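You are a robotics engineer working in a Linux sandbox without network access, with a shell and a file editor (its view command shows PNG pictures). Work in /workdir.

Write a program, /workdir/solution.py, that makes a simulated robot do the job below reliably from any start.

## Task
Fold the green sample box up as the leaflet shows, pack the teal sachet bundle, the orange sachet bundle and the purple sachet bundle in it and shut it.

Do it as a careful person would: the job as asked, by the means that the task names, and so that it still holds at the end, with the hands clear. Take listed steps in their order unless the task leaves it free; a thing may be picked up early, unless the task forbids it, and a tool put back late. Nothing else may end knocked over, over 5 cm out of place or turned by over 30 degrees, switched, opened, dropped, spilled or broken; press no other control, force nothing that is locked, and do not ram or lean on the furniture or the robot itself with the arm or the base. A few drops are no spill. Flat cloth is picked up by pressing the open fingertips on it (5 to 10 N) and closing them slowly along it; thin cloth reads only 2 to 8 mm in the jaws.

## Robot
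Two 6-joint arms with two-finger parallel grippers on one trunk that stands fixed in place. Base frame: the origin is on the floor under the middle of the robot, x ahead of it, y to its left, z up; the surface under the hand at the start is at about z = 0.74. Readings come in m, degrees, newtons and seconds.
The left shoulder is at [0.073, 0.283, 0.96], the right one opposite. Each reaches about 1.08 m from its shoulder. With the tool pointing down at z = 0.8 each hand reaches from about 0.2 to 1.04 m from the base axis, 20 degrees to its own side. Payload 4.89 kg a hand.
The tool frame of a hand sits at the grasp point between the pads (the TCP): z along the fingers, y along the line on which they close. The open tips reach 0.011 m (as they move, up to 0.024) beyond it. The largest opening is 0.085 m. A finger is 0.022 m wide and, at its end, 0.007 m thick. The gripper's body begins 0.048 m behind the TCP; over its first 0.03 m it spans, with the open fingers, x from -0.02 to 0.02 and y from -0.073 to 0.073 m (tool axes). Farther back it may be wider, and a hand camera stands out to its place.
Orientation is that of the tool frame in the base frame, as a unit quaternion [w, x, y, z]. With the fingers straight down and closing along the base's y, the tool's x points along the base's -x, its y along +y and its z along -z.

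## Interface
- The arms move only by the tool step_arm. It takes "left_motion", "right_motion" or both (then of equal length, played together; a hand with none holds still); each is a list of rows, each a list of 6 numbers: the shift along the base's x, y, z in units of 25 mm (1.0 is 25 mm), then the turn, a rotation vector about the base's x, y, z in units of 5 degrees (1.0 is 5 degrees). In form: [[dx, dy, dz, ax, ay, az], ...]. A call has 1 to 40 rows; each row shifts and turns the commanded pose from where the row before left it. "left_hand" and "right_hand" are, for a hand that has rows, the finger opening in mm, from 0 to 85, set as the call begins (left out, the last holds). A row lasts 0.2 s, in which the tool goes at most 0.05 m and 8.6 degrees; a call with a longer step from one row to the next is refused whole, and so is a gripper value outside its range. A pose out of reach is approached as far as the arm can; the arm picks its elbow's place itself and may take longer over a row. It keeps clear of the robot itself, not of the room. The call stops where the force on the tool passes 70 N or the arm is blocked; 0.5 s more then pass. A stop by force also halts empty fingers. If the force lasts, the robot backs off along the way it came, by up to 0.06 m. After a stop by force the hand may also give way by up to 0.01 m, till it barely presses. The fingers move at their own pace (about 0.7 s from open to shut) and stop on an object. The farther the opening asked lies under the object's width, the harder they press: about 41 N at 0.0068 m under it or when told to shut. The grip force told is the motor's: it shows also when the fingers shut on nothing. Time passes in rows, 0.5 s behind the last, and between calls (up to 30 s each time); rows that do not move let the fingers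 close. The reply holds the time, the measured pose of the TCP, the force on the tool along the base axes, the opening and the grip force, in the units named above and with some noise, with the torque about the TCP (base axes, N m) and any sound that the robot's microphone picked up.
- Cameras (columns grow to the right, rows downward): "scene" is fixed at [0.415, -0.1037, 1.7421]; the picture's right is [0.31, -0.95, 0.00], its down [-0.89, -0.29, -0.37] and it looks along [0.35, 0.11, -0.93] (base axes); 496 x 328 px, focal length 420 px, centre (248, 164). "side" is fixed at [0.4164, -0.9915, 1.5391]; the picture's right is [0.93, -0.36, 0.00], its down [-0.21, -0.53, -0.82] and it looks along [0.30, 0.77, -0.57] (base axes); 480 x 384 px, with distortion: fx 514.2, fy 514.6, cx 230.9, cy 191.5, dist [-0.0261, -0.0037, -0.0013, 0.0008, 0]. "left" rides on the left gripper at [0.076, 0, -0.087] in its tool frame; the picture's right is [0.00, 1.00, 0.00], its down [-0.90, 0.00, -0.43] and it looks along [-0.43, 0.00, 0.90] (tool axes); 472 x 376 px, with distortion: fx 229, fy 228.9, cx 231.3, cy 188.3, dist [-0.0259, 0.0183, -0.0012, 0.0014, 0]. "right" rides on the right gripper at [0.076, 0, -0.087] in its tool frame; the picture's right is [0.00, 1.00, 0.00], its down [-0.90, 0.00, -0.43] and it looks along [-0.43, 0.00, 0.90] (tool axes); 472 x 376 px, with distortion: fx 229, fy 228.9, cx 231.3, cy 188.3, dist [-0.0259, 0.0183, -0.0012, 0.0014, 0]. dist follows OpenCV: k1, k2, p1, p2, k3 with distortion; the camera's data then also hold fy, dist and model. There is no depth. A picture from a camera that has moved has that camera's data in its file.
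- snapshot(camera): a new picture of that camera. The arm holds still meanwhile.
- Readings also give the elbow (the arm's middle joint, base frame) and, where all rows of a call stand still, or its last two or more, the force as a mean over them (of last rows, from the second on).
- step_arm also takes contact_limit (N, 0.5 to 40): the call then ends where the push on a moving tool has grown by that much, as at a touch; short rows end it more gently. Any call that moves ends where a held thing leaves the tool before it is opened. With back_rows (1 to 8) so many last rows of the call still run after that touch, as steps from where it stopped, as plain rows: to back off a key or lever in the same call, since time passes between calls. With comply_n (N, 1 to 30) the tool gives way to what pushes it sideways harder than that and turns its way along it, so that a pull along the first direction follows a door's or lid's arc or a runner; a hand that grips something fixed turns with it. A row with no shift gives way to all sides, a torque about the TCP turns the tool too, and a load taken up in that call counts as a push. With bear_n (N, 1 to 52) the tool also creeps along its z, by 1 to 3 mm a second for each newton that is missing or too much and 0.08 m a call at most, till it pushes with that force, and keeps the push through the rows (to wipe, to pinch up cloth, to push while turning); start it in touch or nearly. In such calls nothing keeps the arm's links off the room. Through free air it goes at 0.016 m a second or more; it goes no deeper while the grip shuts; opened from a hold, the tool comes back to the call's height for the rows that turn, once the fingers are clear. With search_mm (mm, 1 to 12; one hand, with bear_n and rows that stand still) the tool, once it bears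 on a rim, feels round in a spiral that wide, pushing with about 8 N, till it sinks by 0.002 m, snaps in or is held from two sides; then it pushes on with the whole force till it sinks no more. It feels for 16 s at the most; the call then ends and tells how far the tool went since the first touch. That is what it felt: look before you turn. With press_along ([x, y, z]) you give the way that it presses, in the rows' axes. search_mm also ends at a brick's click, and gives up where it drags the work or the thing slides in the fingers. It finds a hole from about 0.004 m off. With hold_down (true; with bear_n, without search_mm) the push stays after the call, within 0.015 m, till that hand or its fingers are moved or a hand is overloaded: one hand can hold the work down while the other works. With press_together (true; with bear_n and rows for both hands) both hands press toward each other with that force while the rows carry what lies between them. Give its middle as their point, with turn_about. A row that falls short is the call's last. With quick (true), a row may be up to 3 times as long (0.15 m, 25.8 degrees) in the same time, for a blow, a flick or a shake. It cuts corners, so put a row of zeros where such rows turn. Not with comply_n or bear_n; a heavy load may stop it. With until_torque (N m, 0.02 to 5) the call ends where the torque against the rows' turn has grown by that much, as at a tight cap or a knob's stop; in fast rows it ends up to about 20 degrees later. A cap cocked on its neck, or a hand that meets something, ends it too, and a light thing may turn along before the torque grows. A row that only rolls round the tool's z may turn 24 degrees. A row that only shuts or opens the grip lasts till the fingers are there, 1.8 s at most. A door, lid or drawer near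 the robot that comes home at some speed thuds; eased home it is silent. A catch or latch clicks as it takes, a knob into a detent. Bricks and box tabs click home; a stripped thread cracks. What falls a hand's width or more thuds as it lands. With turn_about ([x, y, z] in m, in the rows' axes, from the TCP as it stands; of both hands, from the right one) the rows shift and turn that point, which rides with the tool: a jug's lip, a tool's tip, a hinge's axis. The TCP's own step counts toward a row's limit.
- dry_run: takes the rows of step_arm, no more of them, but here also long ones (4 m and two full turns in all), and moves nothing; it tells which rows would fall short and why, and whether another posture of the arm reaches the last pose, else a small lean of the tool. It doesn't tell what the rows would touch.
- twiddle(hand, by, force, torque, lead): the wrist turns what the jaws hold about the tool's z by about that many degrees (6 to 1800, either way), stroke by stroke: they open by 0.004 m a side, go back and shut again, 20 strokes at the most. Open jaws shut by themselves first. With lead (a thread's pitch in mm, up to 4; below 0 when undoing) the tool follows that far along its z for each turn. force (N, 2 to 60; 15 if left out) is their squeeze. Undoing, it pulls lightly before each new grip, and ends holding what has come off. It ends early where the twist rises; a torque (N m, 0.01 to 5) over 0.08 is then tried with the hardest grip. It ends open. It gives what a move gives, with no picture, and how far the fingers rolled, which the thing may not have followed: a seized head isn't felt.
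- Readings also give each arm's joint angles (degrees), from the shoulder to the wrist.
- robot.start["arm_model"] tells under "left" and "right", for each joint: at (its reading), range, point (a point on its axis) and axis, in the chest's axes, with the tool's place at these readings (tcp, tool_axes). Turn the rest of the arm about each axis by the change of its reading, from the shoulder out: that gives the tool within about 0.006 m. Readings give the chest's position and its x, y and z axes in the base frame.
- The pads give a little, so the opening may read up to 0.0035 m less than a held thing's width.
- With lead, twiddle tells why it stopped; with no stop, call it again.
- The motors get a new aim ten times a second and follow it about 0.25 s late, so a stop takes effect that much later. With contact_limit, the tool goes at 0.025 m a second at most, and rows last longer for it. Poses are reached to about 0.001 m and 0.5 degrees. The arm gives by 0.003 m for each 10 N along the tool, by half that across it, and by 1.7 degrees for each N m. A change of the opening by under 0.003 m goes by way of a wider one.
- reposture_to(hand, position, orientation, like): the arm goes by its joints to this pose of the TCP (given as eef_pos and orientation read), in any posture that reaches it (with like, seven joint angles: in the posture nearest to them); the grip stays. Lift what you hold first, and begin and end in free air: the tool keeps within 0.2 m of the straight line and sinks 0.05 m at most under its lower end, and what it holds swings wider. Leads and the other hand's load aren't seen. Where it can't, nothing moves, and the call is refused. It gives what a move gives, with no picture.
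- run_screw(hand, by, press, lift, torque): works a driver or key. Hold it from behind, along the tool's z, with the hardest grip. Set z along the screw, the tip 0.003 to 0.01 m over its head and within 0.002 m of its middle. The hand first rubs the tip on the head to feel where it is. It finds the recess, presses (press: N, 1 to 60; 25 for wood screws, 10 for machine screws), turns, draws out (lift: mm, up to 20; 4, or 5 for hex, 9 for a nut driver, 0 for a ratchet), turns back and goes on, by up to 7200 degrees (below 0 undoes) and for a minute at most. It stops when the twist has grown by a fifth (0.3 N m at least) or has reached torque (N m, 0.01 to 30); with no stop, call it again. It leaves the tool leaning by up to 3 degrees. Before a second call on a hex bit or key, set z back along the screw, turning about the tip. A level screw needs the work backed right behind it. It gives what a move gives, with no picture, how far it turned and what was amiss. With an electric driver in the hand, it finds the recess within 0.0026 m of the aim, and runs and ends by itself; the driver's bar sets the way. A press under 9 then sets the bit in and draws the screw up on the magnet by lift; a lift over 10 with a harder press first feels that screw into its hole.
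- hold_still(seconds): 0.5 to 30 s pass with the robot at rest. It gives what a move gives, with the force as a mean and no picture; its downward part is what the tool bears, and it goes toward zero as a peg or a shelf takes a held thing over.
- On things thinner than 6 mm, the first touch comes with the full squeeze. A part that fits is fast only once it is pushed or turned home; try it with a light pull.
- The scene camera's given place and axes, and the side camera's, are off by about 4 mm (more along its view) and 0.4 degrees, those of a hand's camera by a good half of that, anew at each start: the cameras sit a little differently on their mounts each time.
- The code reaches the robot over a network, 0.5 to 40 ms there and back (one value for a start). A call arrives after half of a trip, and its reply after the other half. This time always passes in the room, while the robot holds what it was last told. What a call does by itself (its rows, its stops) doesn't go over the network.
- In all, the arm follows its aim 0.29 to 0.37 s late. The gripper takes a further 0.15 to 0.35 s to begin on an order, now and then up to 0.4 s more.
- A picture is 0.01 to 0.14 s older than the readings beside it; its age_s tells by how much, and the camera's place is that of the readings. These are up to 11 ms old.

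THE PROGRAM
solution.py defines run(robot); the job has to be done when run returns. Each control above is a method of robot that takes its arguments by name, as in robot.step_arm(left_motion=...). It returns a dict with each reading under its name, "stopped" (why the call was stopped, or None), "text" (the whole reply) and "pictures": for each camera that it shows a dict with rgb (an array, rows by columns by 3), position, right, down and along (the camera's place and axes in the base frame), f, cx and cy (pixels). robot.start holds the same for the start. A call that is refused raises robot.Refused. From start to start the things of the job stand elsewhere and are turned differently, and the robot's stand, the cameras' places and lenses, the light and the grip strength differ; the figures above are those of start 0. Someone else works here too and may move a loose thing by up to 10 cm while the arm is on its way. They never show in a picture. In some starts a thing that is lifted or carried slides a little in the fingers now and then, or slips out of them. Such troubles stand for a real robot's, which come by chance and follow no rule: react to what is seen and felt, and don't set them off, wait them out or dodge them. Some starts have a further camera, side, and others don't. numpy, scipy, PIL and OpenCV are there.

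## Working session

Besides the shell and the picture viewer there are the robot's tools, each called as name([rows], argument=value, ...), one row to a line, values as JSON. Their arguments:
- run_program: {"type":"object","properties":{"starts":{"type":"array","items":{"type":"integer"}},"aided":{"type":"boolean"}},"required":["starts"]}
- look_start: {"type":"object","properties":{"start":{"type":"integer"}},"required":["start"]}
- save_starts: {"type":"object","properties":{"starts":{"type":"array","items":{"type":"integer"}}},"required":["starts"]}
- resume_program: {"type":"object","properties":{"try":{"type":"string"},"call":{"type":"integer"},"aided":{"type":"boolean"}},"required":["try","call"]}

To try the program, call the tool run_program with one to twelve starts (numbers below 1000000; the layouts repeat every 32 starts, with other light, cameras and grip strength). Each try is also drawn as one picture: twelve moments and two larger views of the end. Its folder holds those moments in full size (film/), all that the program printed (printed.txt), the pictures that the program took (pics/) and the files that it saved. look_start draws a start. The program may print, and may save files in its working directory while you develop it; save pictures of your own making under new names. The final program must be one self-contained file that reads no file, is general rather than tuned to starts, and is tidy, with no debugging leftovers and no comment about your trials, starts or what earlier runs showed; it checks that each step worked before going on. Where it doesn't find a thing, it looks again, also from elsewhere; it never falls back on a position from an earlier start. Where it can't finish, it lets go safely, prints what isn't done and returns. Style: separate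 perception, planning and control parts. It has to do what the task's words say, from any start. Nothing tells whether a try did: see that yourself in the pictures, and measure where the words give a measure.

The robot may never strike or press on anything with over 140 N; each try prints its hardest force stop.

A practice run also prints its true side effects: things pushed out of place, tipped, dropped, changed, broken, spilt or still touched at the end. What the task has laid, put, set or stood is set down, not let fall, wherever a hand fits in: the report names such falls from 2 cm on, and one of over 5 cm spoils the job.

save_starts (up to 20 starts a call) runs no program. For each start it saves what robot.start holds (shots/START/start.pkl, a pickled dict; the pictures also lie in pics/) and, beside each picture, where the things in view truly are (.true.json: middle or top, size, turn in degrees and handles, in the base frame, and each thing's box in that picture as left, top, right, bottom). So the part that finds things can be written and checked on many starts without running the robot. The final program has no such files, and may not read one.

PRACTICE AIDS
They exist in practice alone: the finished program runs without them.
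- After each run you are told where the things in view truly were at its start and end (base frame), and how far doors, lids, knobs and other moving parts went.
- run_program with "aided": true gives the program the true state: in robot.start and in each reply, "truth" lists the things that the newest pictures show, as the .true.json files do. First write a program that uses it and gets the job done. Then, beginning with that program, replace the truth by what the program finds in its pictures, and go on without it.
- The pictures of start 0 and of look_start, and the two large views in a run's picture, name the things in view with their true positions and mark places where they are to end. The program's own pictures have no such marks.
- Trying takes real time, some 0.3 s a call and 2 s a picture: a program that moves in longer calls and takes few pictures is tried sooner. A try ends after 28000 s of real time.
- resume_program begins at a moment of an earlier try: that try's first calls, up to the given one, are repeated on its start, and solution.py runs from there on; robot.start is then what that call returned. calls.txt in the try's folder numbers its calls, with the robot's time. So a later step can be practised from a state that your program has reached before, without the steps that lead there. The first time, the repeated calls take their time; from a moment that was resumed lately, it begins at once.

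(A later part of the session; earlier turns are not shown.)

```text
truly, at the end (base frame, m): green sample box middle [0.702, -0.025, 0.741], turned -83.0 degrees; teal sachet bundle middle [0.688, 0.035, 0.754], turned -174.0 degrees; green sample box inside top [0.706, -0.025, 0.743], turned -83.0 degrees; orange sachet bundle middle [0.703, -0.086, 0.754], turned -172.0 degrees; purple sachet bundle middle [0.696, -0.022, 0.754], turned 6.0 degrees; green sample box right wall top middle [0.714, -0.13, 0.797], turned to 89.7 degrees (shut 90.0, open 0.0); green sample box left wall top middle [0.689, 0.079, 0.796], turned to 90.5 degrees (shut 90.0, open 0.0); green sample box right lid wing middle [0.714, -0.122, 0.774], turned to 88.9 degrees (shut 90.0, open 0.0); green sample box left lid wing middle [0.691, 0.072, 0.774], turned to 88.9 degrees (shut 90.0, open 0.0); green sample box right front ear middle [0.682, -0.133, 0.77], turned to 89.4 degrees (shut 90.0, open 0.0); green sample box right outer wall middle [0.715, -0.133, 0.769], turned to 89.5 degrees (shut 90.0, open 0.0); green sample box right inner wall middle [0.714, -0.126, 0.77], turned to 89.6 degrees (shut 90.0, open 0.0); green sample box left outer wall middle [0.689, 0.083, 0.769], turned to 89.5 degrees (shut 90.0, open 0.0); green sample box left inner wall middle [0.69, 0.075, 0.77], turned to 88.7 degrees (shut 90.0, open 0.0); green sample box left front ear middle [0.658, 0.075, 0.77], turned to 89.4 degrees (shut 90.0, open 0.0); green sample box left back ear middle [0.718, 0.083, 0.767], turned to 89.4 degrees (shut 90.0, open 0.0)
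truly, parts that move: green sample box right inner wall turns from 90 (shut) to 0 (open) degrees: 0 at the start, 0 to 104.6 on the way, 89.6 at the end; green sample box left front ear turns from 90 (shut) to 0 (open) degrees: -0 at the start, -5.4 to 149.7 on the way, 89.4 at the end; green sample box right wall top turns from 90 (shut) to 0 (open) degrees: 0 at the start, 0 to 99.5 on the way, 89.7 at the end; green sample box right front ear turns from 90 (shut) to 0 (open) degrees: -0 at the start, -5.4 to 153 on the way, 89.4 at the end; green sample box right outer wall turns from 90 (shut) to 0 (open) degrees: -0 at the start, -0 to 90.5 on the way, 89.5 at the end; green sample box left inner wall turns from 90 (shut) to 0 (open) degrees: -0 at the start, -0 to 109.4 on the way, 88.7 at the end; green sample box left wall top turns from 90 (shut) to 0 (open) degrees: -0 at the start, -0.9 to 98.9 on the way, 90.5 at the end; green sample box left outer wall turns from 90 (shut) to 0 (open) degrees: -0 at the start, -0.1 to 90.4 on the way, 89.5 at the end
   edge 574.0 {'teal': (array([851., 365.]), array([2., 1.])), 'orange': (array([943., 354.]), array([2., 0.])), 'purple': (array([ 862., -219.]), array([-6.,  1.]))}
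pack: the orange bundle slipped out of the fingers
The box is folded, packed and shut.

start 39: the program ran to its end; ended at 741 s after 371 calls; force stops 0; side effects: none; picture: runs/062_start39/film.png
truly, at the start (base frame, m): green sample box middle [0.771, 0.015, 0.741], turned -47.0 degrees; teal sachet bundle middle [0.776, 0.346, 0.751], turned -123.0 degrees; green sample box inside top [0.774, 0.018, 0.743], turned -47.0 degrees; orange sachet bundle middle [0.671, 0.303, 0.751], turned 81.0 degrees; purple sachet bundle middle [0.785, -0.318, 0.751], turned -79.0 degrees; green sample box left inner wall middle [0.637, 0.159, 0.741], turned to 0.0 degrees (shut 90.0, open 0.0); green sample box left wall top middle [0.657, 0.138, 0.741], turned to -0.0 degrees (shut 90.0, open 0.0); green sample box left back ear middle [0.741, 0.161, 0.741], turned to 0.0 degrees (shut 90.0, open 0.0); green sample box left outer wall middle [0.678, 0.115, 0.741], turned to -0.0 degrees (shut 90.0, open 0.0); green sample box left lid wing middle [0.806, 0.208, 0.741], turned to 0.0 degrees (shut 90.0, open 0.0); green sample box left front ear middle [0.627, 0.056, 0.741], turned to -0.0 degrees (shut 90.0, open 0.0); green sample box front wall middle [0.713, -0.038, 0.741], turned to 0.0 degrees (shut 90.0, open 0.0); green sample box back wall middle [0.829, 0.069, 0.741], turned to -0.0 degrees (shut 90.0, open 0.0); green sample box right front ear middle [0.801, -0.131, 0.741], turned to -0.0 degrees (shut 90.0, open 0.0); green sample box lid middle [0.885, 0.122, 0.741], turned to -0.0 degrees (shut 90.0, open 0.0); green sample box tuck flap middle [0.939, 0.172, 0.741], turned to -0.0 degrees (shut 90.0, open 0.0)
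truly, at the end (base frame, m): green sample box middle [0.659, -0.034, 0.741], turned -87.0 degrees; teal sachet bundle middle [0.661, 0.024, 0.754], turned -180.0 degrees; green sample box inside top [0.663, -0.034, 0.743], turned -87.0 degrees; orange sachet bundle middle [0.669, -0.093, 0.754], turned 3.0 degrees; purple sachet bundle middle [0.664, -0.032, 0.754], turned 3.0 degrees; green sample box right wall top middle [0.664, -0.14, 0.797], turned to 89.9 degrees (shut 90.0, open 0.0); green sample box left wall top middle [0.654, 0.071, 0.797], turned to 90.1 degrees (shut 90.0, open 0.0); green sample box right lid wing middle [0.665, -0.132, 0.774], turned to 88.9 degrees (shut 90.0, open 0.0); green sample box left lid wing middle [0.655, 0.063, 0.774], turned to 88.9 degrees (shut 90.0, open 0.0); green sample box right front ear middle [0.632, -0.141, 0.77], turned to 89.4 degrees (shut 90.0, open 0.0); green sample box right outer wall middle [0.665, -0.143, 0.769], turned to 89.5 degrees (shut 90.0, open 0.0); green sample box right inner wall middle [0.664, -0.136, 0.77], turned to 89.4 degrees (shut 90.0, open 0.0); green sample box left outer wall middle [0.654, 0.074, 0.769], turned to 89.5 degrees (shut 90.0, open 0.0); green sample box left inner wall middle [0.654, 0.067, 0.77], turned to 89.2 degrees (shut 90.0, open 0.0); green sample box left front ear middle [0.622, 0.069, 0.77], turned to 89.4 degrees (shut 90.0, open 0.0); green sample box right back ear middle [0.693, -0.138, 0.767], turned to 89.4 degrees (shut 90.0, open 0.0)
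truly, parts that move: green sample box left inner wall turns from 90 (shut) to 0 (open) degrees: 0 at the start, 0 to 110.2 on the way, 89.2 at the end; green sample box left wall top turns from 90 (shut) to 0 (open) degrees: -0 at the start, -0.9 to 99.3 on the way, 90.1 at the end; green sample box left back ear turns from 90 (shut) to 0 (open) degrees: 0 at the start, -74.7 to 146 on the way, 89.4 at the end; green sample box left outer wall turns from 90 (shut) to 0 (open) degrees: -0 at the start, -0.1 to 90.4 on the way, 89.5 at the end; green sample box left lid wing turns from 90 (shut) to 0 (open) degrees: 0 at the start, -0.1 to 148.8 on the way, 88.9 at the end; green sample box left front ear turns from 90 (shut) to 0 (open) degrees: -0 at the start, -4.6 to 145 on the way, 89.4 at the end; green sample box front wall turns from 90 (shut) to 0 (open) degrees: 0 at the start, -0.3 to 136.9 on the way, 83.8 at the end; green sample box back wall turns from 90 (shut) to 0 (open) degrees: -0 at the start, -0 to 161.4 on the way, 91.4 at the end
   edge 578.0 {'teal': (array([777., 351.]), array([1., 5.])), 'orange': (array([670., 301.]), array([-1., -2.])), 'purple': (array([ 782., -313.]), array([-3.,  5.]))}
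The box is folded, packed and shut.

start 40: the program ran to its end; ended at 773 s after 382 calls; force stops 0; side effects: none; picture: runs/062_start40/film.png
truly, at the start (base frame, m): green sample box middle [0.723, 0.003, 0.741], turned -110.0 degrees; teal sachet bundle middle [0.968, 0.304, 0.751], turned 138.0 degrees; green sample box inside top [0.727, 0.001, 0.743], turned -110.0 degrees; orange sachet bundle middle [0.708, 0.37, 0.751], turned -2.0 degrees; purple sachet bundle middle [0.945, -0.228, 0.751], turned -155.0 degrees; green sample box right front ear middle [0.608, -0.091, 0.741], turned to -0.0 degrees (shut 90.0, open 0.0); green sample box right inner wall middle [0.657, -0.183, 0.741], turned to 0.0 degrees (shut 90.0, open 0.0); green sample box right wall top middle [0.668, -0.155, 0.741], turned to 0.0 degrees (shut 90.0, open 0.0); green sample box right outer wall middle [0.678, -0.125, 0.741], turned to -0.0 degrees (shut 90.0, open 0.0); green sample box front wall middle [0.649, 0.029, 0.741], turned to 0.0 degrees (shut 90.0, open 0.0); green sample box left front ear middle [0.693, 0.149, 0.741], turned to -0.0 degrees (shut 90.0, open 0.0); green sample box right back ear middle [0.754, -0.143, 0.741], turned to 0.0 degrees (shut 90.0, open 0.0); green sample box left inner wall middle [0.789, 0.188, 0.741], turned to 0.0 degrees (shut 90.0, open 0.0); green sample box left wall top middle [0.779, 0.16, 0.741], turned to -0.0 degrees (shut 90.0, open 0.0); green sample box left outer wall middle [0.769, 0.131, 0.741], turned to -0.0 degrees (shut 90.0, open 0.0); green sample box back wall middle [0.798, -0.024, 0.741], turned to -0.0 degrees (shut 90.0, open 0.0)
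truly, at the end (base frame, m): green sample box middle [0.646, -0.039, 0.741], turned -86.0 degrees; teal sachet bundle middle [0.646, 0.021, 0.754], turned -176.0 degrees; green sample box inside top [0.65, -0.039, 0.743], turned -86.0 degrees; orange sachet bundle middle [0.659, -0.1, 0.754], turned 6.0 degrees; purple sachet bundle middle [0.653, -0.038, 0.754], turned -176.0 degrees; green sample box right wall top middle [0.653, -0.144, 0.797], turned to 90.0 degrees (shut 90.0, open 0.0); green sample box left wall top middle [0.639, 0.066, 0.796], turned to 91.0 degrees (shut 90.0, open 0.0); green sample box right lid wing middle [0.653, -0.136, 0.774], turned to 88.9 degrees (shut 90.0, open 0.0); green sample box left lid wing middle [0.64, 0.058, 0.774], turned to 88.9 degrees (shut 90.0, open 0.0); green sample box right front ear middle [0.621, -0.146, 0.77], turned to 89.4 degrees (shut 90.0, open 0.0); green sample box right outer wall middle [0.653, -0.147, 0.769], turned to 89.5 degrees (shut 90.0, open 0.0); green sample box right inner wall middle [0.653, -0.14, 0.77], turned to 89.3 degrees (shut 90.0, open 0.0); green sample box left outer wall middle [0.639, 0.069, 0.769], turned to 89.5 degrees (shut 90.0, open 0.0); green sample box left inner wall middle [0.639, 0.062, 0.77], turned to 88.3 degrees (shut 90.0, open 0.0); green sample box left front ear middle [0.607, 0.064, 0.77], turned to 89.4 degrees (shut 90.0, open 0.0); green sample box left back ear middle [0.667, 0.068, 0.767], turned to 89.4 degrees (shut 90.0, open 0.0)
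truly, parts that move: green sample box right front ear turns from 90 (shut) to 0 (open) degrees: -0 at the start, -3.5 to 148.3 on the way, 89.4 at the end; green sample box right inner wall turns from 90 (shut) to 0 (open) degrees: 0 at the start, 0 to 105.8 on the way, 89.3 at the end; green sample box right wall top turns from 90 (shut) to 0 (open) degrees: 0 at the start, 0 to 99.5 on the way, 90 at the end; green sample box right outer wall turns from 90 (shut) to 0 (open) degrees: -0 at the start, -0.1 to 90.4 on the way, 89.5 at the end; green sample box front wall turns from 90 (shut) to 0 (open) degrees: 0 at the start, -0.6 to 136.3 on the way, 84 at the end; green sample box left front ear turns from 90 (shut) to 0 (open) degrees: -0 at the start, -3.5 to 145.2 on the way, 89.4 at the end; green sample box right back ear turns from 90 (shut) to 0 (open) degrees: 0 at the start, -71.5 to 147.4 on the way, 89.4 at the end; green sample box left inner wall turns from 90 (shut) to 0 (open) degrees: 0 at the start, 0 to 109.3 on the way, 88.3 at the end
   edge 578.0 {'teal': (array([972., 305.]), array([4., 1.])), 'orange': (array([706., 371.]), array([-2.,  1.])), 'purple': (array([ 948., -227.]), array([3., 1.]))}
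shut_lid: the lid does not stay down
The box is folded, packed and shut.

start 42: the program ran to its end; ended at 768 s after 384 calls; force stops 0; side effects: none; picture: runs/062_start42/film.png
truly, at the start (base frame, m): green sample box middle [0.754, -0.076, 0.741], turned -84.0 degrees; teal sachet bundle middle [0.961, 0.222, 0.751], turned 21.0 degrees; green sample box inside top [0.758, -0.075, 0.743], turned -84.0 degrees; orange sachet bundle middle [0.847, 0.176, 0.751], turned 88.0 degrees; purple sachet bundle middle [0.759, -0.42, 0.751], turned 101.0 degrees; green sample box right front ear middle [0.692, -0.211, 0.741], turned to -0.0 degrees (shut 90.0, open 0.0); green sample box right wall top middle [0.773, -0.241, 0.741], turned to 0.0 degrees (shut 90.0, open 0.0); green sample box right inner wall middle [0.776, -0.271, 0.741], turned to 0.0 degrees (shut 90.0, open 0.0); green sample box right outer wall middle [0.77, -0.211, 0.741], turned to -0.0 degrees (shut 90.0, open 0.0); green sample box left front ear middle [0.663, 0.042, 0.741], turned to -0.0 degrees (shut 90.0, open 0.0); green sample box front wall middle [0.676, -0.084, 0.741], turned to 0.0 degrees (shut 90.0, open 0.0); green sample box left inner wall middle [0.732, 0.12, 0.741], turned to 0.0 degrees (shut 90.0, open 0.0); green sample box left wall top middle [0.736, 0.09, 0.741], turned to -0.0 degrees (shut 90.0, open 0.0); green sample box left outer wall middle [0.739, 0.06, 0.741], turned to -0.0 degrees (shut 90.0, open 0.0); green sample box right back ear middle [0.846, -0.193, 0.741], turned to 0.0 degrees (shut 90.0, open 0.0)
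truly, at the end (base frame, m): green sample box middle [0.713, -0.033, 0.741], turned -92.0 degrees; teal sachet bundle middle [0.722, 0.026, 0.754], turned -5.0 degrees; green sample box inside top [0.717, -0.033, 0.743], turned -92.0 degrees; orange sachet bundle middle [0.715, -0.093, 0.754], turned 178.0 degrees; purple sachet bundle middle [0.718, -0.036, 0.754], turned 178.0 degrees; green sample box right wall top middle [0.71, -0.138, 0.797], turned to 89.4 degrees (shut 90.0, open 0.0); green sample box left wall top middle [0.716, 0.072, 0.796], turned to 90.7 degrees (shut 90.0, open 0.0); green sample box right lid wing middle [0.711, -0.13, 0.774], turned to 88.9 degrees (shut 90.0, open 0.0); green sample box left lid wing middle [0.716, 0.064, 0.774], turned to 88.9 degrees (shut 90.0, open 0.0); green sample box right outer wall middle [0.71, -0.142, 0.769], turned to 89.5 degrees (shut 90.0, open 0.0); green sample box left front ear middle [0.684, 0.073, 0.77], turned to 89.4 degrees (shut 90.0, open 0.0); green sample box left outer wall middle [0.716, 0.075, 0.769], turned to 89.5 degrees (shut 90.0, open 0.0); green sample box right inner wall middle [0.71, -0.134, 0.77], turned to 89.9 degrees (shut 90.0, open 0.0); green sample box left inner wall middle [0.716, 0.068, 0.77], turned to 88.6 degrees (shut 90.0, open 0.0); green sample box right front ear middle [0.678, -0.137, 0.77], turned to 89.4 degrees (shut 90.0, open 0.0); green sample box right back ear middle [0.739, -0.139, 0.767], turned to 89.4 degrees (shut 90.0, open 0.0)
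truly, parts that move: green sample box right front ear turns from 90 (shut) to 0 (open) degrees: -0 at the start, -6.1 to 147.9 on the way, 89.4 at the end; green sample box right wall top turns from 90 (shut) to 0 (open) degrees: 0 at the start, 0 to 99.3 on the way, 89.4 at the end; green sample box right inner wall turns from 90 (shut) to 0 (open) degrees: 0 at the start, 0 to 108.6 on the way, 89.9 at the end; green sample box right outer wall turns from 90 (shut) to 0 (open) degrees: -0 at the start, -0 to 90.4 on the way, 89.5 at the end; green sample box left front ear turns from 90 (shut) to 0 (open) degrees: -0 at the start, -6.1 to 146.7 on the way, 89.4 at the end; green sample box front wall turns from 90 (shut) to 0 (open) degrees: 0 at the start, -0.1 to 137.6 on the way, 83.9 at the end; green sample box left inner wall turns from 90 (shut) to 0 (open) degrees: 0 at the start, 0 to 109.5 on the way, 88.6 at the end; green sample box left wall top turns from 90 (shut) to 0 (open) degrees: -0 at the start, -0.9 to 99.1 on the way, 90.7 at the end
   edge 630.0 {'teal': (array([959., 224.]), array([-2.,  2.])), 'orange': (array([848., 173.]), array([ 1., -3.])), 'purple': (array([ 760., -424.]), array([ 1., -4.]))}
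shut_lid: the lid does not stay down
The box is folded, packed and shut.

start 46: the program ran to its end; ended at 786 s after 398 calls; force stops 0; side effects: none; picture: runs/062_start46/film.png
truly, at the start (base frame, m): green sample box middle [0.762, -0.119, 0.741], turned -126.0 degrees; teal sachet bundle middle [0.81, 0.22, 0.751], turned -48.0 degrees; green sample box inside top [0.765, -0.121, 0.743], turned -126.0 degrees; orange sachet bundle middle [0.692, 0.202, 0.751], turned -43.0 degrees; purple sachet bundle middle [0.74, -0.434, 0.751], turned -137.0 degrees; green sample box right back ear middle [0.75, -0.267, 0.741], turned to 0.0 degrees (shut 90.0, open 0.0); green sample box right inner wall middle [0.646, -0.278, 0.741], turned to 0.0 degrees (shut 90.0, open 0.0); green sample box right wall top middle [0.664, -0.254, 0.741], turned to 0.0 degrees (shut 90.0, open 0.0); green sample box right lid wing middle [0.82, -0.305, 0.741], turned to 0.0 degrees (shut 90.0, open 0.0); green sample box right outer wall middle [0.682, -0.229, 0.741], turned to -0.0 degrees (shut 90.0, open 0.0); green sample box right front ear middle [0.624, -0.176, 0.741], turned to -0.0 degrees (shut 90.0, open 0.0); green sample box back wall middle [0.826, -0.165, 0.741], turned to -0.0 degrees (shut 90.0, open 0.0); green sample box lid middle [0.888, -0.211, 0.741], turned to -0.0 degrees (shut 90.0, open 0.0); green sample box tuck flap middle [0.948, -0.254, 0.741], turned to -0.0 degrees (shut 90.0, open 0.0); green sample box left front ear middle [0.774, 0.03, 0.741], turned to -0.0 degrees (shut 90.0, open 0.0); green sample box front wall middle [0.698, -0.072, 0.741], turned to 0.0 degrees (shut 90.0, open 0.0)
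truly, at the end (base frame, m): green sample box middle [0.664, -0.032, 0.741], turned -91.0 degrees; teal sachet bundle middle [0.674, 0.029, 0.754], turned -6.0 degrees; green sample box inside top [0.668, -0.032, 0.743], turned -91.0 degrees; orange sachet bundle middle [0.672, -0.092, 0.754], turned 1.0 degrees; purple sachet bundle middle [0.668, -0.034, 0.754], turned 179.0 degrees; green sample box left wall top middle [0.665, 0.073, 0.796], turned to 91.1 degrees (shut 90.0, open 0.0); green sample box right wall top middle [0.662, -0.137, 0.797], turned to 90.0 degrees (shut 90.0, open 0.0); green sample box left lid wing middle [0.666, 0.066, 0.774], turned to 88.9 degrees (shut 90.0, open 0.0); green sample box right lid wing middle [0.663, -0.129, 0.774], turned to 88.9 degrees (shut 90.0, open 0.0); green sample box left outer wall middle [0.665, 0.077, 0.769], turned to 89.5 degrees (shut 90.0, open 0.0); green sample box left front ear middle [0.633, 0.074, 0.77], turned to 89.4 degrees (shut 90.0, open 0.0); green sample box right outer wall middle [0.662, -0.14, 0.769], turned to 89.5 degrees (shut 90.0, open 0.0); green sample box left inner wall middle [0.665, 0.07, 0.77], turned to 88.2 degrees (shut 90.0, open 0.0); green sample box right inner wall middle [0.662, -0.133, 0.77], turned to 89.3 degrees (shut 90.0, open 0.0); green sample box right front ear middle [0.63, -0.136, 0.77], turned to 89.4 degrees (shut 90.0, open 0.0); green sample box right back ear middle [0.691, -0.137, 0.767], turned to 89.4 degrees (shut 90.0, open 0.0)
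truly, parts that move: green sample box right back ear turns from 90 (shut) to 0 (open) degrees: 0 at the start, -73 to 148.9 on the way, 89.4 at the end; green sample box right inner wall turns from 90 (shut) to 0 (open) degrees: 0 at the start, 0 to 109.5 on the way, 89.3 at the end; green sample box right wall top turns from 90 (shut) to 0 (open) degrees: 0 at the start, 0 to 99.4 on the way, 90 at the end; green sample box right lid wing turns from 90 (shut) to 0 (open) degrees: 0 at the start, 0 to 149.7 on the way, 88.9 at the end; green sample box right outer wall turns from 90 (shut) to 0 (open) degrees: -0 at the start, -0 to 90.4 on the way, 89.5 at the end; green sample box right front ear turns from 90 (shut) to 0 (open) degrees: -0 at the start, -6.6 to 145.8 on the way, 89.4 at the end; green sample box back wall turns from 90 (shut) to 0 (open) degrees: -0 at the start, -0 to 161 on the way, 91.1 at the end; green sample box lid turns from 90 (shut) to 0 (open) degrees: -0 at the start, -20.8 to 91.6 on the way, 91.5 at the end
   edge 578.0 {'teal': (array([808., 222.]), array([-2.,  2.])), 'orange': (array([691., 205.]), array([-1.,  3.])), 'purple': (array([ 742., -433.]), array([2., 1.]))}
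shut_lid: the lid does not stay down
The box is folded, packed and shut.

start 50: the program ran to its end; ended at 795 s after 388 calls; force stops 0; side effects: none; picture: runs/062_start50/film.png
truly, at the start (base frame, m): green sample box middle [0.732, 0.031, 0.741], turned -67.0 degrees; teal sachet bundle middle [0.656, 0.353, 0.751], turned -173.0 degrees; green sample box inside top [0.736, 0.033, 0.743], turned -67.0 degrees; orange sachet bundle middle [0.841, 0.38, 0.751], turned -101.0 degrees; purple sachet bundle middle [0.924, -0.15, 0.751], turned 12.0 degrees; green sample box left inner wall middle [0.657, 0.213, 0.741], turned to 0.0 degrees (shut 90.0, open 0.0); green sample box left wall top middle [0.668, 0.185, 0.741], turned to -0.0 degrees (shut 90.0, open 0.0); green sample box left front ear middle [0.612, 0.119, 0.741], turned to -0.0 degrees (shut 90.0, open 0.0); green sample box left outer wall middle [0.68, 0.157, 0.741], turned to -0.0 degrees (shut 90.0, open 0.0); green sample box left back ear middle [0.755, 0.178, 0.741], turned to 0.0 degrees (shut 90.0, open 0.0); green sample box right front ear middle [0.71, -0.116, 0.741], turned to -0.0 degrees (shut 90.0, open 0.0); green sample box front wall middle [0.66, 0.001, 0.741], turned to 0.0 degrees (shut 90.0, open 0.0); green sample box left lid wing middle [0.832, 0.199, 0.741], turned to 0.0 degrees (shut 90.0, open 0.0); green sample box right outer wall middle [0.785, -0.094, 0.741], turned to -0.0 degrees (shut 90.0, open 0.0); green sample box right wall top middle [0.797, -0.123, 0.741], turned to 0.0 degrees (shut 90.0, open 0.0); green sample box right inner wall middle [0.808, -0.151, 0.741], turned to 0.0 degrees (shut 90.0, open 0.0)
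truly, at the end (base frame, m): green sample box middle [0.724, -0.032, 0.741], turned -89.0 degrees; teal sachet bundle middle [0.72, 0.029, 0.754], turned -179.0 degrees; green sample box inside top [0.728, -0.032, 0.743], turned -89.0 degrees; orange sachet bundle middle [0.722, -0.093, 0.754], turned -179.0 degrees; purple sachet bundle middle [0.729, -0.034, 0.754], turned 1.0 degrees; green sample box left wall top middle [0.722, 0.073, 0.797], turned to 90.2 degrees (shut 90.0, open 0.0); green sample box right wall top middle [0.726, -0.137, 0.797], turned to 90.0 degrees (shut 90.0, open 0.0); green sample box left lid wing middle [0.723, 0.065, 0.774], turned to 88.9 degrees (shut 90.0, open 0.0); green sample box right lid wing middle [0.727, -0.13, 0.774], turned to 88.9 degrees (shut 90.0, open 0.0); green sample box left outer wall middle [0.722, 0.076, 0.769], turned to 89.5 degrees (shut 90.0, open 0.0); green sample box right outer wall middle [0.726, -0.141, 0.769], turned to 89.5 degrees (shut 90.0, open 0.0); green sample box right front ear middle [0.694, -0.138, 0.77], turned to 89.4 degrees (shut 90.0, open 0.0); green sample box left inner wall middle [0.722, 0.069, 0.77], turned to 89.0 degrees (shut 90.0, open 0.0); green sample box right inner wall middle [0.726, -0.134, 0.77], turned to 89.2 degrees (shut 90.0, open 0.0); green sample box left front ear middle [0.69, 0.072, 0.77], turned to 89.4 degrees (shut 90.0, open 0.0); green sample box left back ear middle [0.751, 0.073, 0.767], turned to 89.4 degrees (shut 90.0, open 0.0)
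truly, parts that move: green sample box left inner wall turns from 90 (shut) to 0 (open) degrees: 0 at the start, 0 to 110.7 on the way, 89 at the end; green sample box left wall top turns from 90 (shut) to 0 (open) degrees: -0 at the start, -0.9 to 99.1 on the way, 90.2 at the end; green sample box left front ear turns from 90 (shut) to 0 (open) degrees: -0 at the start, -6.3 to 145 on the way, 89.4 at the end; green sample box left outer wall turns from 90 (shut) to 0 (open) degrees: -0 at the start, -0.1 to 90.4 on the way, 89.5 at the end; green sample box left back ear turns from 90 (shut) to 0 (open) degrees: 0 at the start, -72.5 to 147.9 on the way, 89.4 at the end; green sample box right front ear turns from 90 (shut) to 0 (open) degrees: -0 at the start, -6.3 to 148.6 on the way, 89.4 at the end; green sample box front wall turns from 90 (shut) to 0 (open) degrees: 0 at the start, -0.5 to 137.7 on the way, 83.8 at the end; green sample box left lid wing turns from 90 (shut) to 0 (open) degrees: 0 at the start, 0 to 148.8 on the way, 88.9 at the end
   edge 578.0 {'teal': (array([659., 353.]), array([3., 0.])), 'orange': (array([844., 383.]), array([3., 3.])), 'purple': (array([ 922., -152.]), array([-2., -2.]))}
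The box is folded, packed and shut.

start 51: the program ran to its end; ended at 777 s after 381 calls; force stops 0; side effects: none; picture: runs/062_start51/film.png
truly, at the start (base frame, m): green sample box middle [0.787, -0.012, 0.741], turned -60.0 degrees; teal sachet bundle middle [0.755, 0.269, 0.751], turned 120.0 degrees; green sample box inside top [0.79, -0.01, 0.743], turned -60.0 degrees; orange sachet bundle middle [0.836, 0.389, 0.751], turned -36.0 degrees; purple sachet bundle middle [0.706, -0.437, 0.751], turned -24.0 degrees; green sample box left inner wall middle [0.688, 0.158, 0.741], turned to 0.0 degrees (shut 90.0, open 0.0); green sample box left wall top middle [0.703, 0.132, 0.741], turned to -0.0 degrees (shut 90.0, open 0.0); green sample box left outer wall middle [0.718, 0.106, 0.741], turned to -0.0 degrees (shut 90.0, open 0.0); green sample box left front ear middle [0.656, 0.059, 0.741], turned to -0.0 degrees (shut 90.0, open 0.0); green sample box left back ear middle [0.79, 0.137, 0.741], turned to 0.0 degrees (shut 90.0, open 0.0); green sample box right front ear middle [0.784, -0.161, 0.741], turned to -0.0 degrees (shut 90.0, open 0.0); green sample box front wall middle [0.719, -0.052, 0.741], turned to 0.0 degrees (shut 90.0, open 0.0); green sample box right wall top middle [0.871, -0.156, 0.741], turned to 0.0 degrees (shut 90.0, open 0.0); green sample box right outer wall middle [0.855, -0.129, 0.741], turned to -0.0 degrees (shut 90.0, open 0.0); green sample box left lid wing middle [0.864, 0.168, 0.741], turned to 0.0 degrees (shut 90.0, open 0.0); green sample box right inner wall middle [0.886, -0.182, 0.741], turned to 0.0 degrees (shut 90.0, open 0.0)
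truly, at the end (base frame, m): green sample box middle [0.668, -0.031, 0.741], turned -87.0 degrees; teal sachet bundle middle [0.667, 0.029, 0.754], turned -177.0 degrees; green sample box inside top [0.672, -0.031, 0.743], turned -87.0 degrees; orange sachet bundle middle [0.68, -0.09, 0.754], turned 4.0 degrees; purple sachet bundle middle [0.678, -0.031, 0.754], turned 3.0 degrees; green sample box left wall top middle [0.663, 0.074, 0.797], turned to 88.9 degrees (shut 90.0, open 0.0); green sample box right wall top middle [0.674, -0.136, 0.797], turned to 85.7 degrees (shut 90.0, open 0.0); green sample box left lid wing middle [0.668, 0.066, 0.774], turned to 88.9 degrees (shut 90.0, open 0.0); green sample box right lid wing middle [0.677, -0.128, 0.774], turned to 88.9 degrees (shut 90.0, open 0.0); green sample box left outer wall middle [0.663, 0.077, 0.769], turned to 89.4 degrees (shut 90.0, open 0.0); green sample box right front ear middle [0.641, -0.138, 0.77], turned to 89.4 degrees (shut 90.0, open 0.0); green sample box left inner wall middle [0.663, 0.07, 0.77], turned to 90.4 degrees (shut 90.0, open 0.0); green sample box right inner wall middle [0.673, -0.132, 0.77], turned to 93.5 degrees (shut 90.0, open 0.0); green sample box left front ear middle [0.631, 0.072, 0.77], turned to 89.4 degrees (shut 90.0, open 0.0); green sample box right outer wall middle [0.674, -0.139, 0.769], turned to 89.5 degrees (shut 90.0, open 0.0); green sample box left back ear middle [0.693, 0.075, 0.768], turned to 89.4 degrees (shut 90.0, open 0.0)
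truly, parts that move: green sample box left inner wall turns from 90 (shut) to 0 (open) degrees: 0 at the start, 0 to 110.1 on the way, 90.4 at the end; green sample box left wall top turns from 90 (shut) to 0 (open) degrees: -0 at the start, -0.9 to 99.2 on the way, 88.9 at the end; green sample box left outer wall turns from 90 (shut) to 0 (open) degrees: -0 at the start, -0.1 to 90.4 on the way, 89.4 at the end; green sample box left front ear turns from 90 (shut) to 0 (open) degrees: -0 at the start, -3.6 to 144.8 on the way, 89.4 at the end; green sample box left back ear turns from 90 (shut) to 0 (open) degrees: 0 at the start, -74.1 to 148.7 on the way, 89.4 at the end; green sample box right front ear turns from 90 (shut) to 0 (open) degrees: -0 at the start, -3.6 to 150.2 on the way, 89.4 at the end; green sample box front wall turns from 90 (shut) to 0 (open) degrees: 0 at the start, -0.1 to 136.4 on the way, 83.6 at the end; green sample box right wall top turns from 90 (shut) to 0 (open) degrees: 0 at the start, 0 to 98.9 on the way, 85.7 at the end
   edge 578.0 {'teal': (array([756., 266.]), array([ 1., -3.])), 'orange': (array([834., 391.]), array([-2.,  2.])), 'purple': (array([ 703., -437.]), array([-3.,  0.]))}
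shut_lid: the lid does not stay down
The box is folded, packed and shut.

start 52: the program ran to its end; ended at 775 s after 379 calls; force stops 0; side effects: none; picture: runs/062_start52/film.png
truly, at the start (base frame, m): green sample box middle [0.754, -0.066, 0.741], turned -101.0 degrees; teal sachet bundle middle [0.937, 0.154, 0.751], turned 136.0 degrees; green sample box inside top [0.758, -0.067, 0.743], turned -101.0 degrees; orange sachet bundle middle [0.756, 0.254, 0.751], turned 45.0 degrees; purple sachet bundle middle [0.754, -0.37, 0.751], turned 30.0 degrees; green sample box right front ear middle [0.655, -0.177, 0.741], turned to -0.0 degrees (shut 90.0, open 0.0); green sample box left front ear middle [0.701, 0.073, 0.741], turned to -0.0 degrees (shut 90.0, open 0.0); green sample box right inner wall middle [0.718, -0.26, 0.741], turned to 0.0 degrees (shut 90.0, open 0.0); green sample box right wall top middle [0.724, -0.23, 0.741], turned to 0.0 degrees (shut 90.0, open 0.0); green sample box left inner wall middle [0.79, 0.127, 0.741], turned to 0.0 degrees (shut 90.0, open 0.0); green sample box right outer wall middle [0.729, -0.2, 0.741], turned to -0.0 degrees (shut 90.0, open 0.0); green sample box left wall top middle [0.785, 0.098, 0.741], turned to -0.0 degrees (shut 90.0, open 0.0); green sample box front wall middle [0.677, -0.052, 0.741], turned to 0.0 degrees (shut 90.0, open 0.0); green sample box left outer wall middle [0.779, 0.068, 0.741], turned to -0.0 degrees (shut 90.0, open 0.0); green sample box right back ear middle [0.807, -0.205, 0.741], turned to 0.0 degrees (shut 90.0, open 0.0); green sample box left back ear middle [0.854, 0.045, 0.741], turned to 0.0 degrees (shut 90.0, open 0.0)
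truly, at the end (base frame, m): green sample box middle [0.668, -0.028, 0.741], turned -86.0 degrees; teal sachet bundle middle [0.668, 0.031, 0.754], turned 178.0 degrees; green sample box inside top [0.672, -0.028, 0.743], turned -86.0 degrees; orange sachet bundle middle [0.677, -0.088, 0.754], turned 6.0 degrees; purple sachet bundle middle [0.674, -0.029, 0.754], turned 3.0 degrees; green sample box right wall top middle [0.675, -0.133, 0.797], turned to 90.3 degrees (shut 90.0, open 0.0); green sample box left wall top middle [0.661, 0.077, 0.797], turned to 90.4 degrees (shut 90.0, open 0.0); green sample box right lid wing middle [0.678, -0.125, 0.774], turned to 88.9 degrees (shut 90.0, open 0.0); green sample box left lid wing middle [0.665, 0.069, 0.774], turned to 88.9 degrees (shut 90.0, open 0.0); green sample box right front ear middle [0.643, -0.135, 0.77], turned to 89.4 degrees (shut 90.0, open 0.0); green sample box right outer wall middle [0.675, -0.136, 0.769], turned to 89.4 degrees (shut 90.0, open 0.0); green sample box left outer wall middle [0.661, 0.08, 0.769], turned to 89.4 degrees (shut 90.0, open 0.0); green sample box right inner wall middle [0.674, -0.129, 0.77], turned to 89.0 degrees (shut 90.0, open 0.0); green sample box left inner wall middle [0.661, 0.073, 0.77], turned to 88.9 degrees (shut 90.0, open 0.0); green sample box left front ear middle [0.629, 0.075, 0.77], turned to 89.4 degrees (shut 90.0, open 0.0); green sample box left back ear middle [0.691, 0.079, 0.768], turned to 89.4 degrees (shut 90.0, open 0.0)
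truly, parts that move: green sample box right front ear turns from 90 (shut) to 0 (open) degrees: -0 at the start, -7 to 146.8 on the way, 89.4 at the end; green sample box left front ear turns from 90 (shut) to 0 (open) degrees: -0 at the start, -7 to 145.2 on the way, 89.4 at the end; green sample box right inner wall turns from 90 (shut) to 0 (open) degrees: 0 at the start, 0 to 109.1 on the way, 89 at the end; green sample box right wall top turns from 90 (shut) to 0 (open) degrees: 0 at the start, 0 to 98.7 on the way, 90.3 at the end; green sample box left inner wall turns from 90 (shut) to 0 (open) degrees: 0 at the start, 0 to 109.5 on the way, 88.9 at the end; green sample box right outer wall turns from 90 (shut) to 0 (open) degrees: -0 at the start, -0 to 90.4 on the way, 89.4 at the end; green sample box left wall top turns from 90 (shut) to 0 (open) degrees: -0 at the start, -1 to 99 on the way, 90.4 at the end; green sample box front wall turns from 90 (shut) to 0 (open) degrees: 0 at the start, -0.4 to 138.1 on the way, 83.8 at the end
   edge 578.0 {'teal': (array([940., 154.]), array([3., 0.])), 'orange': (array([754., 254.]), array([-2.,  0.])), 'purple': (array([ 752., -371.]), array([-2., -1.]))}
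shut_lid: the lid does not stay down
The box is folded, packed and shut.

start 56: the program ran to its end; ended at 901 s after 434 calls; force stops 0; side effects: none; picture: runs/062_start56/film.png
truly, at the start (base frame, m): green sample box middle [0.804, -0.25, 0.741], turned 98.0 degrees; teal sachet bundle middle [0.759, 0.297, 0.751], turned -47.0 degrees; green sample box inside top [0.8, -0.25, 0.743], turned 98.0 degrees; orange sachet bundle middle [0.801, 0.052, 0.751], turned -94.0 degrees; purple sachet bundle middle [1.033, -0.403, 0.751], turned 115.0 degrees; green sample box left lid wing middle [0.665, -0.388, 0.741], turned to 0.0 degrees (shut 90.0, open 0.0); green sample box tuck flap middle [0.576, -0.283, 0.741], turned to -0.0 degrees (shut 90.0, open 0.0); green sample box lid middle [0.649, -0.272, 0.741], turned to -0.0 degrees (shut 90.0, open 0.0); green sample box left back ear middle [0.745, -0.387, 0.741], turned to 0.0 degrees (shut 90.0, open 0.0); green sample box back wall middle [0.725, -0.261, 0.741], turned to -0.0 degrees (shut 90.0, open 0.0); green sample box right lid wing middle [0.632, -0.157, 0.741], turned to 0.0 degrees (shut 90.0, open 0.0); green sample box left outer wall middle [0.823, -0.384, 0.741], turned to -0.0 degrees (shut 90.0, open 0.0); green sample box left wall top middle [0.828, -0.415, 0.741], turned to -0.0 degrees (shut 90.0, open 0.0); green sample box right back ear middle [0.709, -0.135, 0.741], turned to 0.0 degrees (shut 90.0, open 0.0); green sample box left inner wall middle [0.832, -0.445, 0.741], turned to -0.0 degrees (shut 90.0, open 0.0); green sample box right inner wall middle [0.775, -0.055, 0.741], turned to 0.0 degrees (shut 90.0, open 0.0)
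truly, at the end (base frame, m): green sample box middle [0.651, -0.032, 0.741], turned -88.0 degrees; teal sachet bundle middle [0.655, 0.03, 0.754], turned 0.0 degrees; green sample box inside top [0.655, -0.032, 0.743], turned -88.0 degrees; orange sachet bundle middle [0.661, -0.09, 0.754], turned 5.0 degrees; purple sachet bundle middle [0.653, -0.031, 0.754], turned -178.0 degrees; green sample box right wall top middle [0.654, -0.137, 0.797], turned to 88.9 degrees (shut 90.0, open 0.0); green sample box left wall top middle [0.648, 0.073, 0.797], turned to 90.4 degrees (shut 90.0, open 0.0); green sample box right lid wing middle [0.654, -0.129, 0.774], turned to 88.9 degrees (shut 90.0, open 0.0); green sample box left lid wing middle [0.648, 0.066, 0.774], turned to 88.9 degrees (shut 90.0, open 0.0); green sample box right front ear middle [0.622, -0.138, 0.77], turned to 89.4 degrees (shut 90.0, open 0.0); green sample box right outer wall middle [0.654, -0.14, 0.769], turned to 89.5 degrees (shut 90.0, open 0.0); green sample box right inner wall middle [0.654, -0.133, 0.77], turned to 90.4 degrees (shut 90.0, open 0.0); green sample box left outer wall middle [0.647, 0.077, 0.769], turned to 89.5 degrees (shut 90.0, open 0.0); green sample box left inner wall middle [0.648, 0.07, 0.77], turned to 88.9 degrees (shut 90.0, open 0.0); green sample box left front ear middle [0.616, 0.072, 0.77], turned to 89.4 degrees (shut 90.0, open 0.0); green sample box right back ear middle [0.682, -0.136, 0.767], turned to 89.4 degrees (shut 90.0, open 0.0)
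truly, parts that move: green sample box left lid wing turns from 90 (shut) to 0 (open) degrees: 0 at the start, 0 to 150.3 on the way, 88.9 at the end; green sample box tuck flap turns from 90 (shut) to 0 (open) degrees: -0 at the start, -0 to 118.4 on the way, 88.1 at the end; green sample box lid turns from 90 (shut) to 0 (open) degrees: -0 at the start, -19.7 to 91.3 on the way, 91.3 at the end; green sample box left back ear turns from 90 (shut) to 0 (open) degrees: 0 at the start, -74.2 to 143.4 on the way, 89.4 at the end; green sample box back wall turns from 90 (shut) to 0 (open) degrees: -0 at the start, -0 to 161.2 on the way, 91.4 at the end; green sample box right lid wing turns from 90 (shut) to 0 (open) degrees: 0 at the start, -0.1 to 149.8 on the way, 88.9 at the end; green sample box left outer wall turns from 90 (shut) to 0 (open) degrees: -0 at the start, -0.1 to 90.4 on the way, 89.5 at the end; green sample box left wall top turns from 90 (shut) to 0 (open) degrees: -0 at the start, -0.9 to 99.1 on the way, 90.4 at the end
   edge 578.0 {'teal': (array([756., 299.]), array([-3.,  2.])), 'orange': (array([801.,  56.]), array([0., 4.])), 'purple': (array([1035., -407.]), array([ 2., -4.]))}
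shut_lid: the lid does not stay down
The box is folded, packed and shut.

start 58: the program ran to its end; ended at 753 s after 371 calls; force stops 0; side effects: none; picture: runs/062_start58/film.png
truly, at the start (base frame, m): green sample box middle [0.757, -0.049, 0.741], turned -128.0 degrees; teal sachet bundle middle [0.78, 0.288, 0.751], turned 38.0 degrees; green sample box inside top [0.76, -0.051, 0.743], turned -128.0 degrees; orange sachet bundle middle [1.011, 0.248, 0.751], turned -161.0 degrees; purple sachet bundle middle [0.887, -0.429, 0.751], turned -88.0 degrees; green sample box right inner wall middle [0.635, -0.203, 0.741], turned to 0.0 degrees (shut 90.0, open 0.0); green sample box right wall top middle [0.653, -0.18, 0.741], turned to -0.0 degrees (shut 90.0, open 0.0); green sample box right back ear middle [0.739, -0.197, 0.741], turned to 0.0 degrees (shut 90.0, open 0.0); green sample box right outer wall middle [0.672, -0.155, 0.741], turned to -0.0 degrees (shut 90.0, open 0.0); green sample box right lid wing middle [0.807, -0.238, 0.741], turned to 0.0 degrees (shut 90.0, open 0.0); green sample box right front ear middle [0.617, -0.101, 0.741], turned to -0.0 degrees (shut 90.0, open 0.0); green sample box back wall middle [0.819, -0.098, 0.741], turned to -0.0 degrees (shut 90.0, open 0.0); green sample box lid middle [0.879, -0.146, 0.741], turned to -0.0 degrees (shut 90.0, open 0.0); green sample box front wall middle [0.695, 0.0, 0.741], turned to 0.0 degrees (shut 90.0, open 0.0); green sample box tuck flap middle [0.937, -0.191, 0.741], turned to -0.0 degrees (shut 90.0, open 0.0); green sample box left front ear middle [0.775, 0.099, 0.741], turned to -0.0 degrees (shut 90.0, open 0.0)
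truly, at the end (base frame, m): green sample box middle [0.7, -0.036, 0.741], turned -91.0 degrees; teal sachet bundle middle [0.708, 0.021, 0.754], turned -1.0 degrees; green sample box inside top [0.704, -0.036, 0.743], turned -91.0 degrees; orange sachet bundle middle [0.703, -0.094, 0.754], turned -176.0 degrees; purple sachet bundle middle [0.703, -0.033, 0.754], turned -1.0 degrees; green sample box right wall top middle [0.699, -0.141, 0.797], turned to 90.3 degrees (shut 90.0, open 0.0); green sample box left wall top middle [0.702, 0.069, 0.796], turned to 90.9 degrees (shut 90.0, open 0.0); green sample box right lid wing middle [0.699, -0.133, 0.774], turned to 88.9 degrees (shut 90.0, open 0.0); green sample box left lid wing middle [0.702, 0.061, 0.774], turned to 88.9 degrees (shut 90.0, open 0.0); green sample box right outer wall middle [0.699, -0.145, 0.769], turned to 89.5 degrees (shut 90.0, open 0.0); green sample box right inner wall middle [0.699, -0.137, 0.77], turned to 89.0 degrees (shut 90.0, open 0.0); green sample box right front ear middle [0.667, -0.141, 0.77], turned to 89.4 degrees (shut 90.0, open 0.0); green sample box left outer wall middle [0.702, 0.073, 0.769], turned to 89.5 degrees (shut 90.0, open 0.0); green sample box left front ear middle [0.67, 0.07, 0.77], turned to 89.4 degrees (shut 90.0, open 0.0); green sample box left inner wall middle [0.701, 0.065, 0.77], turned to 88.4 degrees (shut 90.0, open 0.0); green sample box right back ear middle [0.727, -0.141, 0.767], turned to 89.4 degrees (shut 90.0, open 0.0)
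truly, parts that move: green sample box right inner wall turns from 90 (shut) to 0 (open) degrees: 0 at the start, 0 to 107.7 on the way, 89 at the end; green sample box right wall top turns from 90 (shut) to 0 (open) degrees: -0 at the start, -0 to 99.4 on the way, 90.3 at the end; green sample box right back ear turns from 90 (shut) to 0 (open) degrees: 0 at the start, -71.5 to 145.6 on the way, 89.4 at the end; green sample box right outer wall turns from 90 (shut) to 0 (open) degrees: -0 at the start, -0 to 90.5 on the way, 89.5 at the end; green sample box right lid wing turns from 90 (shut) to 0 (open) degrees: 0 at the start, 0 to 149.6 on the way, 88.9 at the end; green sample box right front ear turns from 90 (shut) to 0 (open) degrees: -0 at the start, -5.9 to 150 on the way, 89.4 at the end; green sample box back wall turns from 90 (shut) to 0 (open) degrees: -0 at the start, -0 to 160.5 on the way, 91.4 at the end; green sample box lid turns from 90 (shut) to 0 (open) degrees: -0 at the start, -19.8 to 91.3 on the way, 91.3 at the end
   edge 626.0 {'teal': (array([777., 288.]), array([-3.,  0.])), 'orange': (array([1015.,  251.]), array([4., 3.])), 'purple': (array([ 883., -428.]), array([-4.,  1.]))}
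The box is folded, packed and shut.
```

```bash
cd /workdir; for s in 32 34 37 39 40 42 46 50 51 52 56 58; do echo "$s: $(grep -o 'squeezed [0-9.]*' runs/062_start$s/log.txt | cut -d' ' -f2 | tr '\n' ' ')| $(grep -o 'wedged.*flap=[0-9]*' runs/062_start$s/log.txt | grep -o 'lid.*') | $(grep -oE '(ajar|down) -?[0-9.]* d' runs/062_start$s/log.txt | sed 's/ d$//' | tr '\n' ' ')"; done; grep -A12 "flap in" runs/062_start46/log.txt | cut -c1-175
```

```text
32: 9.2 9.5 | lid=37 flap=116 | ajar 11.5 down -1.0 ajar -1.3 down -3.8 
34: 9.2 9.5 | lid=37 flap=117
lid=71 flap=94 | ajar 25.5 down 14.5 ajar 19.0 down 10.1 ajar 22.8 down 11.0 ajar 12.4 down -0.7 ajar -1.6 down -4.5 
37: 18.1 9.2 9.3 | lid=39 flap=116
lid=58 flap=99 | ajar -1.0 down -13.8 ajar 12.3 down -0.8 ajar -1.1 down -4.3 
39: 9.4 9.1 | lid=38 flap=117 | ajar 12.3 down -0.8 ajar -1.2 down -4.0 
40: 22.4 18.1 9.5 9.1 | lid=40 flap=121
lid=71 flap=97 | ajar 29.0 down 17.8 ajar 21.4 down 11.5 ajar 15.9 down 8.1 ajar 11.1 down -1.5 ajar -2.1 down -4.0 
42: 18.3 9.2 9.2 | lid=36 flap=118
lid=71 flap=99 | ajar 22.8 down 12.5 ajar 14.7 down 8.2 ajar 15.3 down 7.6 ajar 12.5 down -0.5 ajar -1.1 down -4.1 
46: 9.2 19.1 10.0 | lid=40 flap=125
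lid=72 flap=104 | ajar 20.5 down 11.1 ajar 13.1 down 8.0 ajar 14.4 down 8.3 ajar 12.1 down -2.1 ajar -2.3 down -4.1 
50: 9.1 8.9 | lid=39 flap=123
lid=60 flap=100 | ajar -9.9 down -22.0 ajar 12.8 down 0.2 ajar -0.2 down -4.0 
51: 9.4 9.7 | lid=41 flap=122
lid=72 flap=95 | ajar 16.3 down 9.0 ajar 17.0 down 8.9 ajar 10.6 down 7.2 ajar 12.3 down -0.6 ajar -0.9 down -4.2 
52: 9.3 9.1 | lid=37 flap=118
lid=73 flap=98 | ajar 22.1 down 11.7 ajar 18.0 down 9.3 ajar 14.6 down 8.3 ajar 10.3 down -3.9 ajar -3.9 down -4.3 
56: 19.8 9.1 9.7 | lid=37 flap=118
lid=72 flap=90 | ajar 25.9 down 14.7 ajar 13.8 down 7.9 ajar 9.9 down 7.1 ajar 12.4 down -1.8 ajar -2.1 down -4.2 
58: 12.6 9.3 9.4 | lid=38 flap=115 | ajar 12.6 down 0.3 ajar 0.1 down -4.0 
#354 702s flap in d[-0.4 -1.1 -0.5] yaw1 t0 lid=68 flap=123 lw=88 rw=88 FL [-0.2 -2.  25.6] FR [-0.4 -5.7  3.8] sp255
   #355 STOP stopped in row 8 (right hand): the held thing left the tool; the commanded pose is now the
#356 705s released d[-0.4 -1.1 -0.5] yaw1 t0 lid=72 flap=98 lw=88 rw=88 FL [ 0.5 -2.5 24.8] FR [ 0.1 -0.8  3.3] sp215
#357 708s off d[-0.4 -1.1 -0.5] yaw1 t0 lid=57 flap=72 lw=88 rw=88 FL [ 0.5 -2.9 25.4] FR [-0.8  1.4  0.8] sp207
   #358 STOP stopped in row 4 (left hand): the held thing left the tool; the commanded pose is now the 
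#361 716s ajar 20.5 d[-0.4  1.9 -0.5] yaw1 t0 lid=75 flap=70 lw=88 rw=88 FL [ 0.3  0.9 -0.1] FR [-0.9  1.   1.7] sp215
#362 718s down 11.1 d[-0.4  1.9 -0.5] yaw1 t0 lid=80 flap=58 lw=89 rw=89 FL [ 0.1 -0.1 -0. ] FR [ 0.2 -1.   3.6] sp999
#364 722s ajar 13.1 d[-0.4 -2.1 -0.5] yaw-0 t0 lid=79 flap=57 lw=88 rw=88 FL [0.2 0.5 0. ] FR [-0.1  0.1  1.9] sp220
#365 724s down 8.0 d[-0.4 -2.1 -0.5] yaw-0 t0 lid=82 flap=49 lw=89 rw=89 FL [-0.1 -0.   0. ] FR [ 0.9 -1.4  5.4] sp999
#367 728s ajar 14.4 d[-0.4 -3.1 -0.5] yaw-0 t0 lid=78 flap=57 lw=88 rw=88 FL [-0.   1.1  1.4] FR [0.3 0.4 1.3] sp220
#368 730s down 8.3 d[-0.4 -3.1 -0.5] yaw-0 t0 lid=82 flap=51 lw=89 rw=89 FL [-0.   0.2 -0.1] FR [ 0.1 -1.4  5.2] sp999
shut_lid: the lid does not stay down
#375 736S LOOK [661.7 -32. ] -91.3 err[-0.3  0.3] 0.2 ov0.91 lid=55/49 flap=54/57 lw=91/88 rw=92/88 cpu72
--
#383 760s flap in d[-0.   2.3 -0.5] yaw0 t0 lid=82 flap=100 lw=88 rw=88 FL [ 0.3 -3.  23.6] FR [ 0.5 -3.9  2.5] sp323
#384 763s released d[-0.   2.3 -0.5] yaw0 t0 lid=80 flap=95 lw=89 rw=89 FL [-0.4 -4.3 24.4] FR [-0.2  1.4  1.9] sp219
#385 764s off d[-0.   2.3 -0.5] yaw0 t0 lid=80 flap=95 lw=89 rw=89 FL [-0.3 -3.  25.1] FR [ 0.8  0.4 -0.3] sp212
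   #386 STOP stopped in row 3 (left hand): the held thing left the tool; the commanded pose is now the 
#389 773s ajar 12.1 d[-0.   2.3 -0.5] yaw0 t0 lid=81 flap=95 lw=89 rw=89 FL [ 0.2 -0.1  0.7] FR [-0.2 -0.3 -0.4] sp219
#390 775s down -2.1 d[-0.   2.3 -0.5] yaw0 t0 lid=90 flap=89 lw=89 rw=89 FL [-0.1  0.2 -0.1] FR [-0.1 -0.8  2. ] sp999
#392 780s ajar -2.3 d[-0.   2.3 -0.5] yaw0 t0 lid=92 flap=88 lw=89 rw=89 FL [ 0.8 -0.3  0.6] FR [0.3 0.5 0.9] sp224
#393 783s down -4.1 d[-0.   2.3 -0.5] yaw0 t0 lid=92 flap=88 lw=89 rw=89 FL [ 0.1 -0.1 -0.1] FR [ 1.3 -2.2  8.1] sp999
#398 786S LOOK [663.7 -31.7] -91.1 err[ 0.3 -0. ] 0.3 ov0.87 lid=93/92? flap=90/88? lw=91/89 rw=92/89 cpu79
The box is folded, packed and shut.
```

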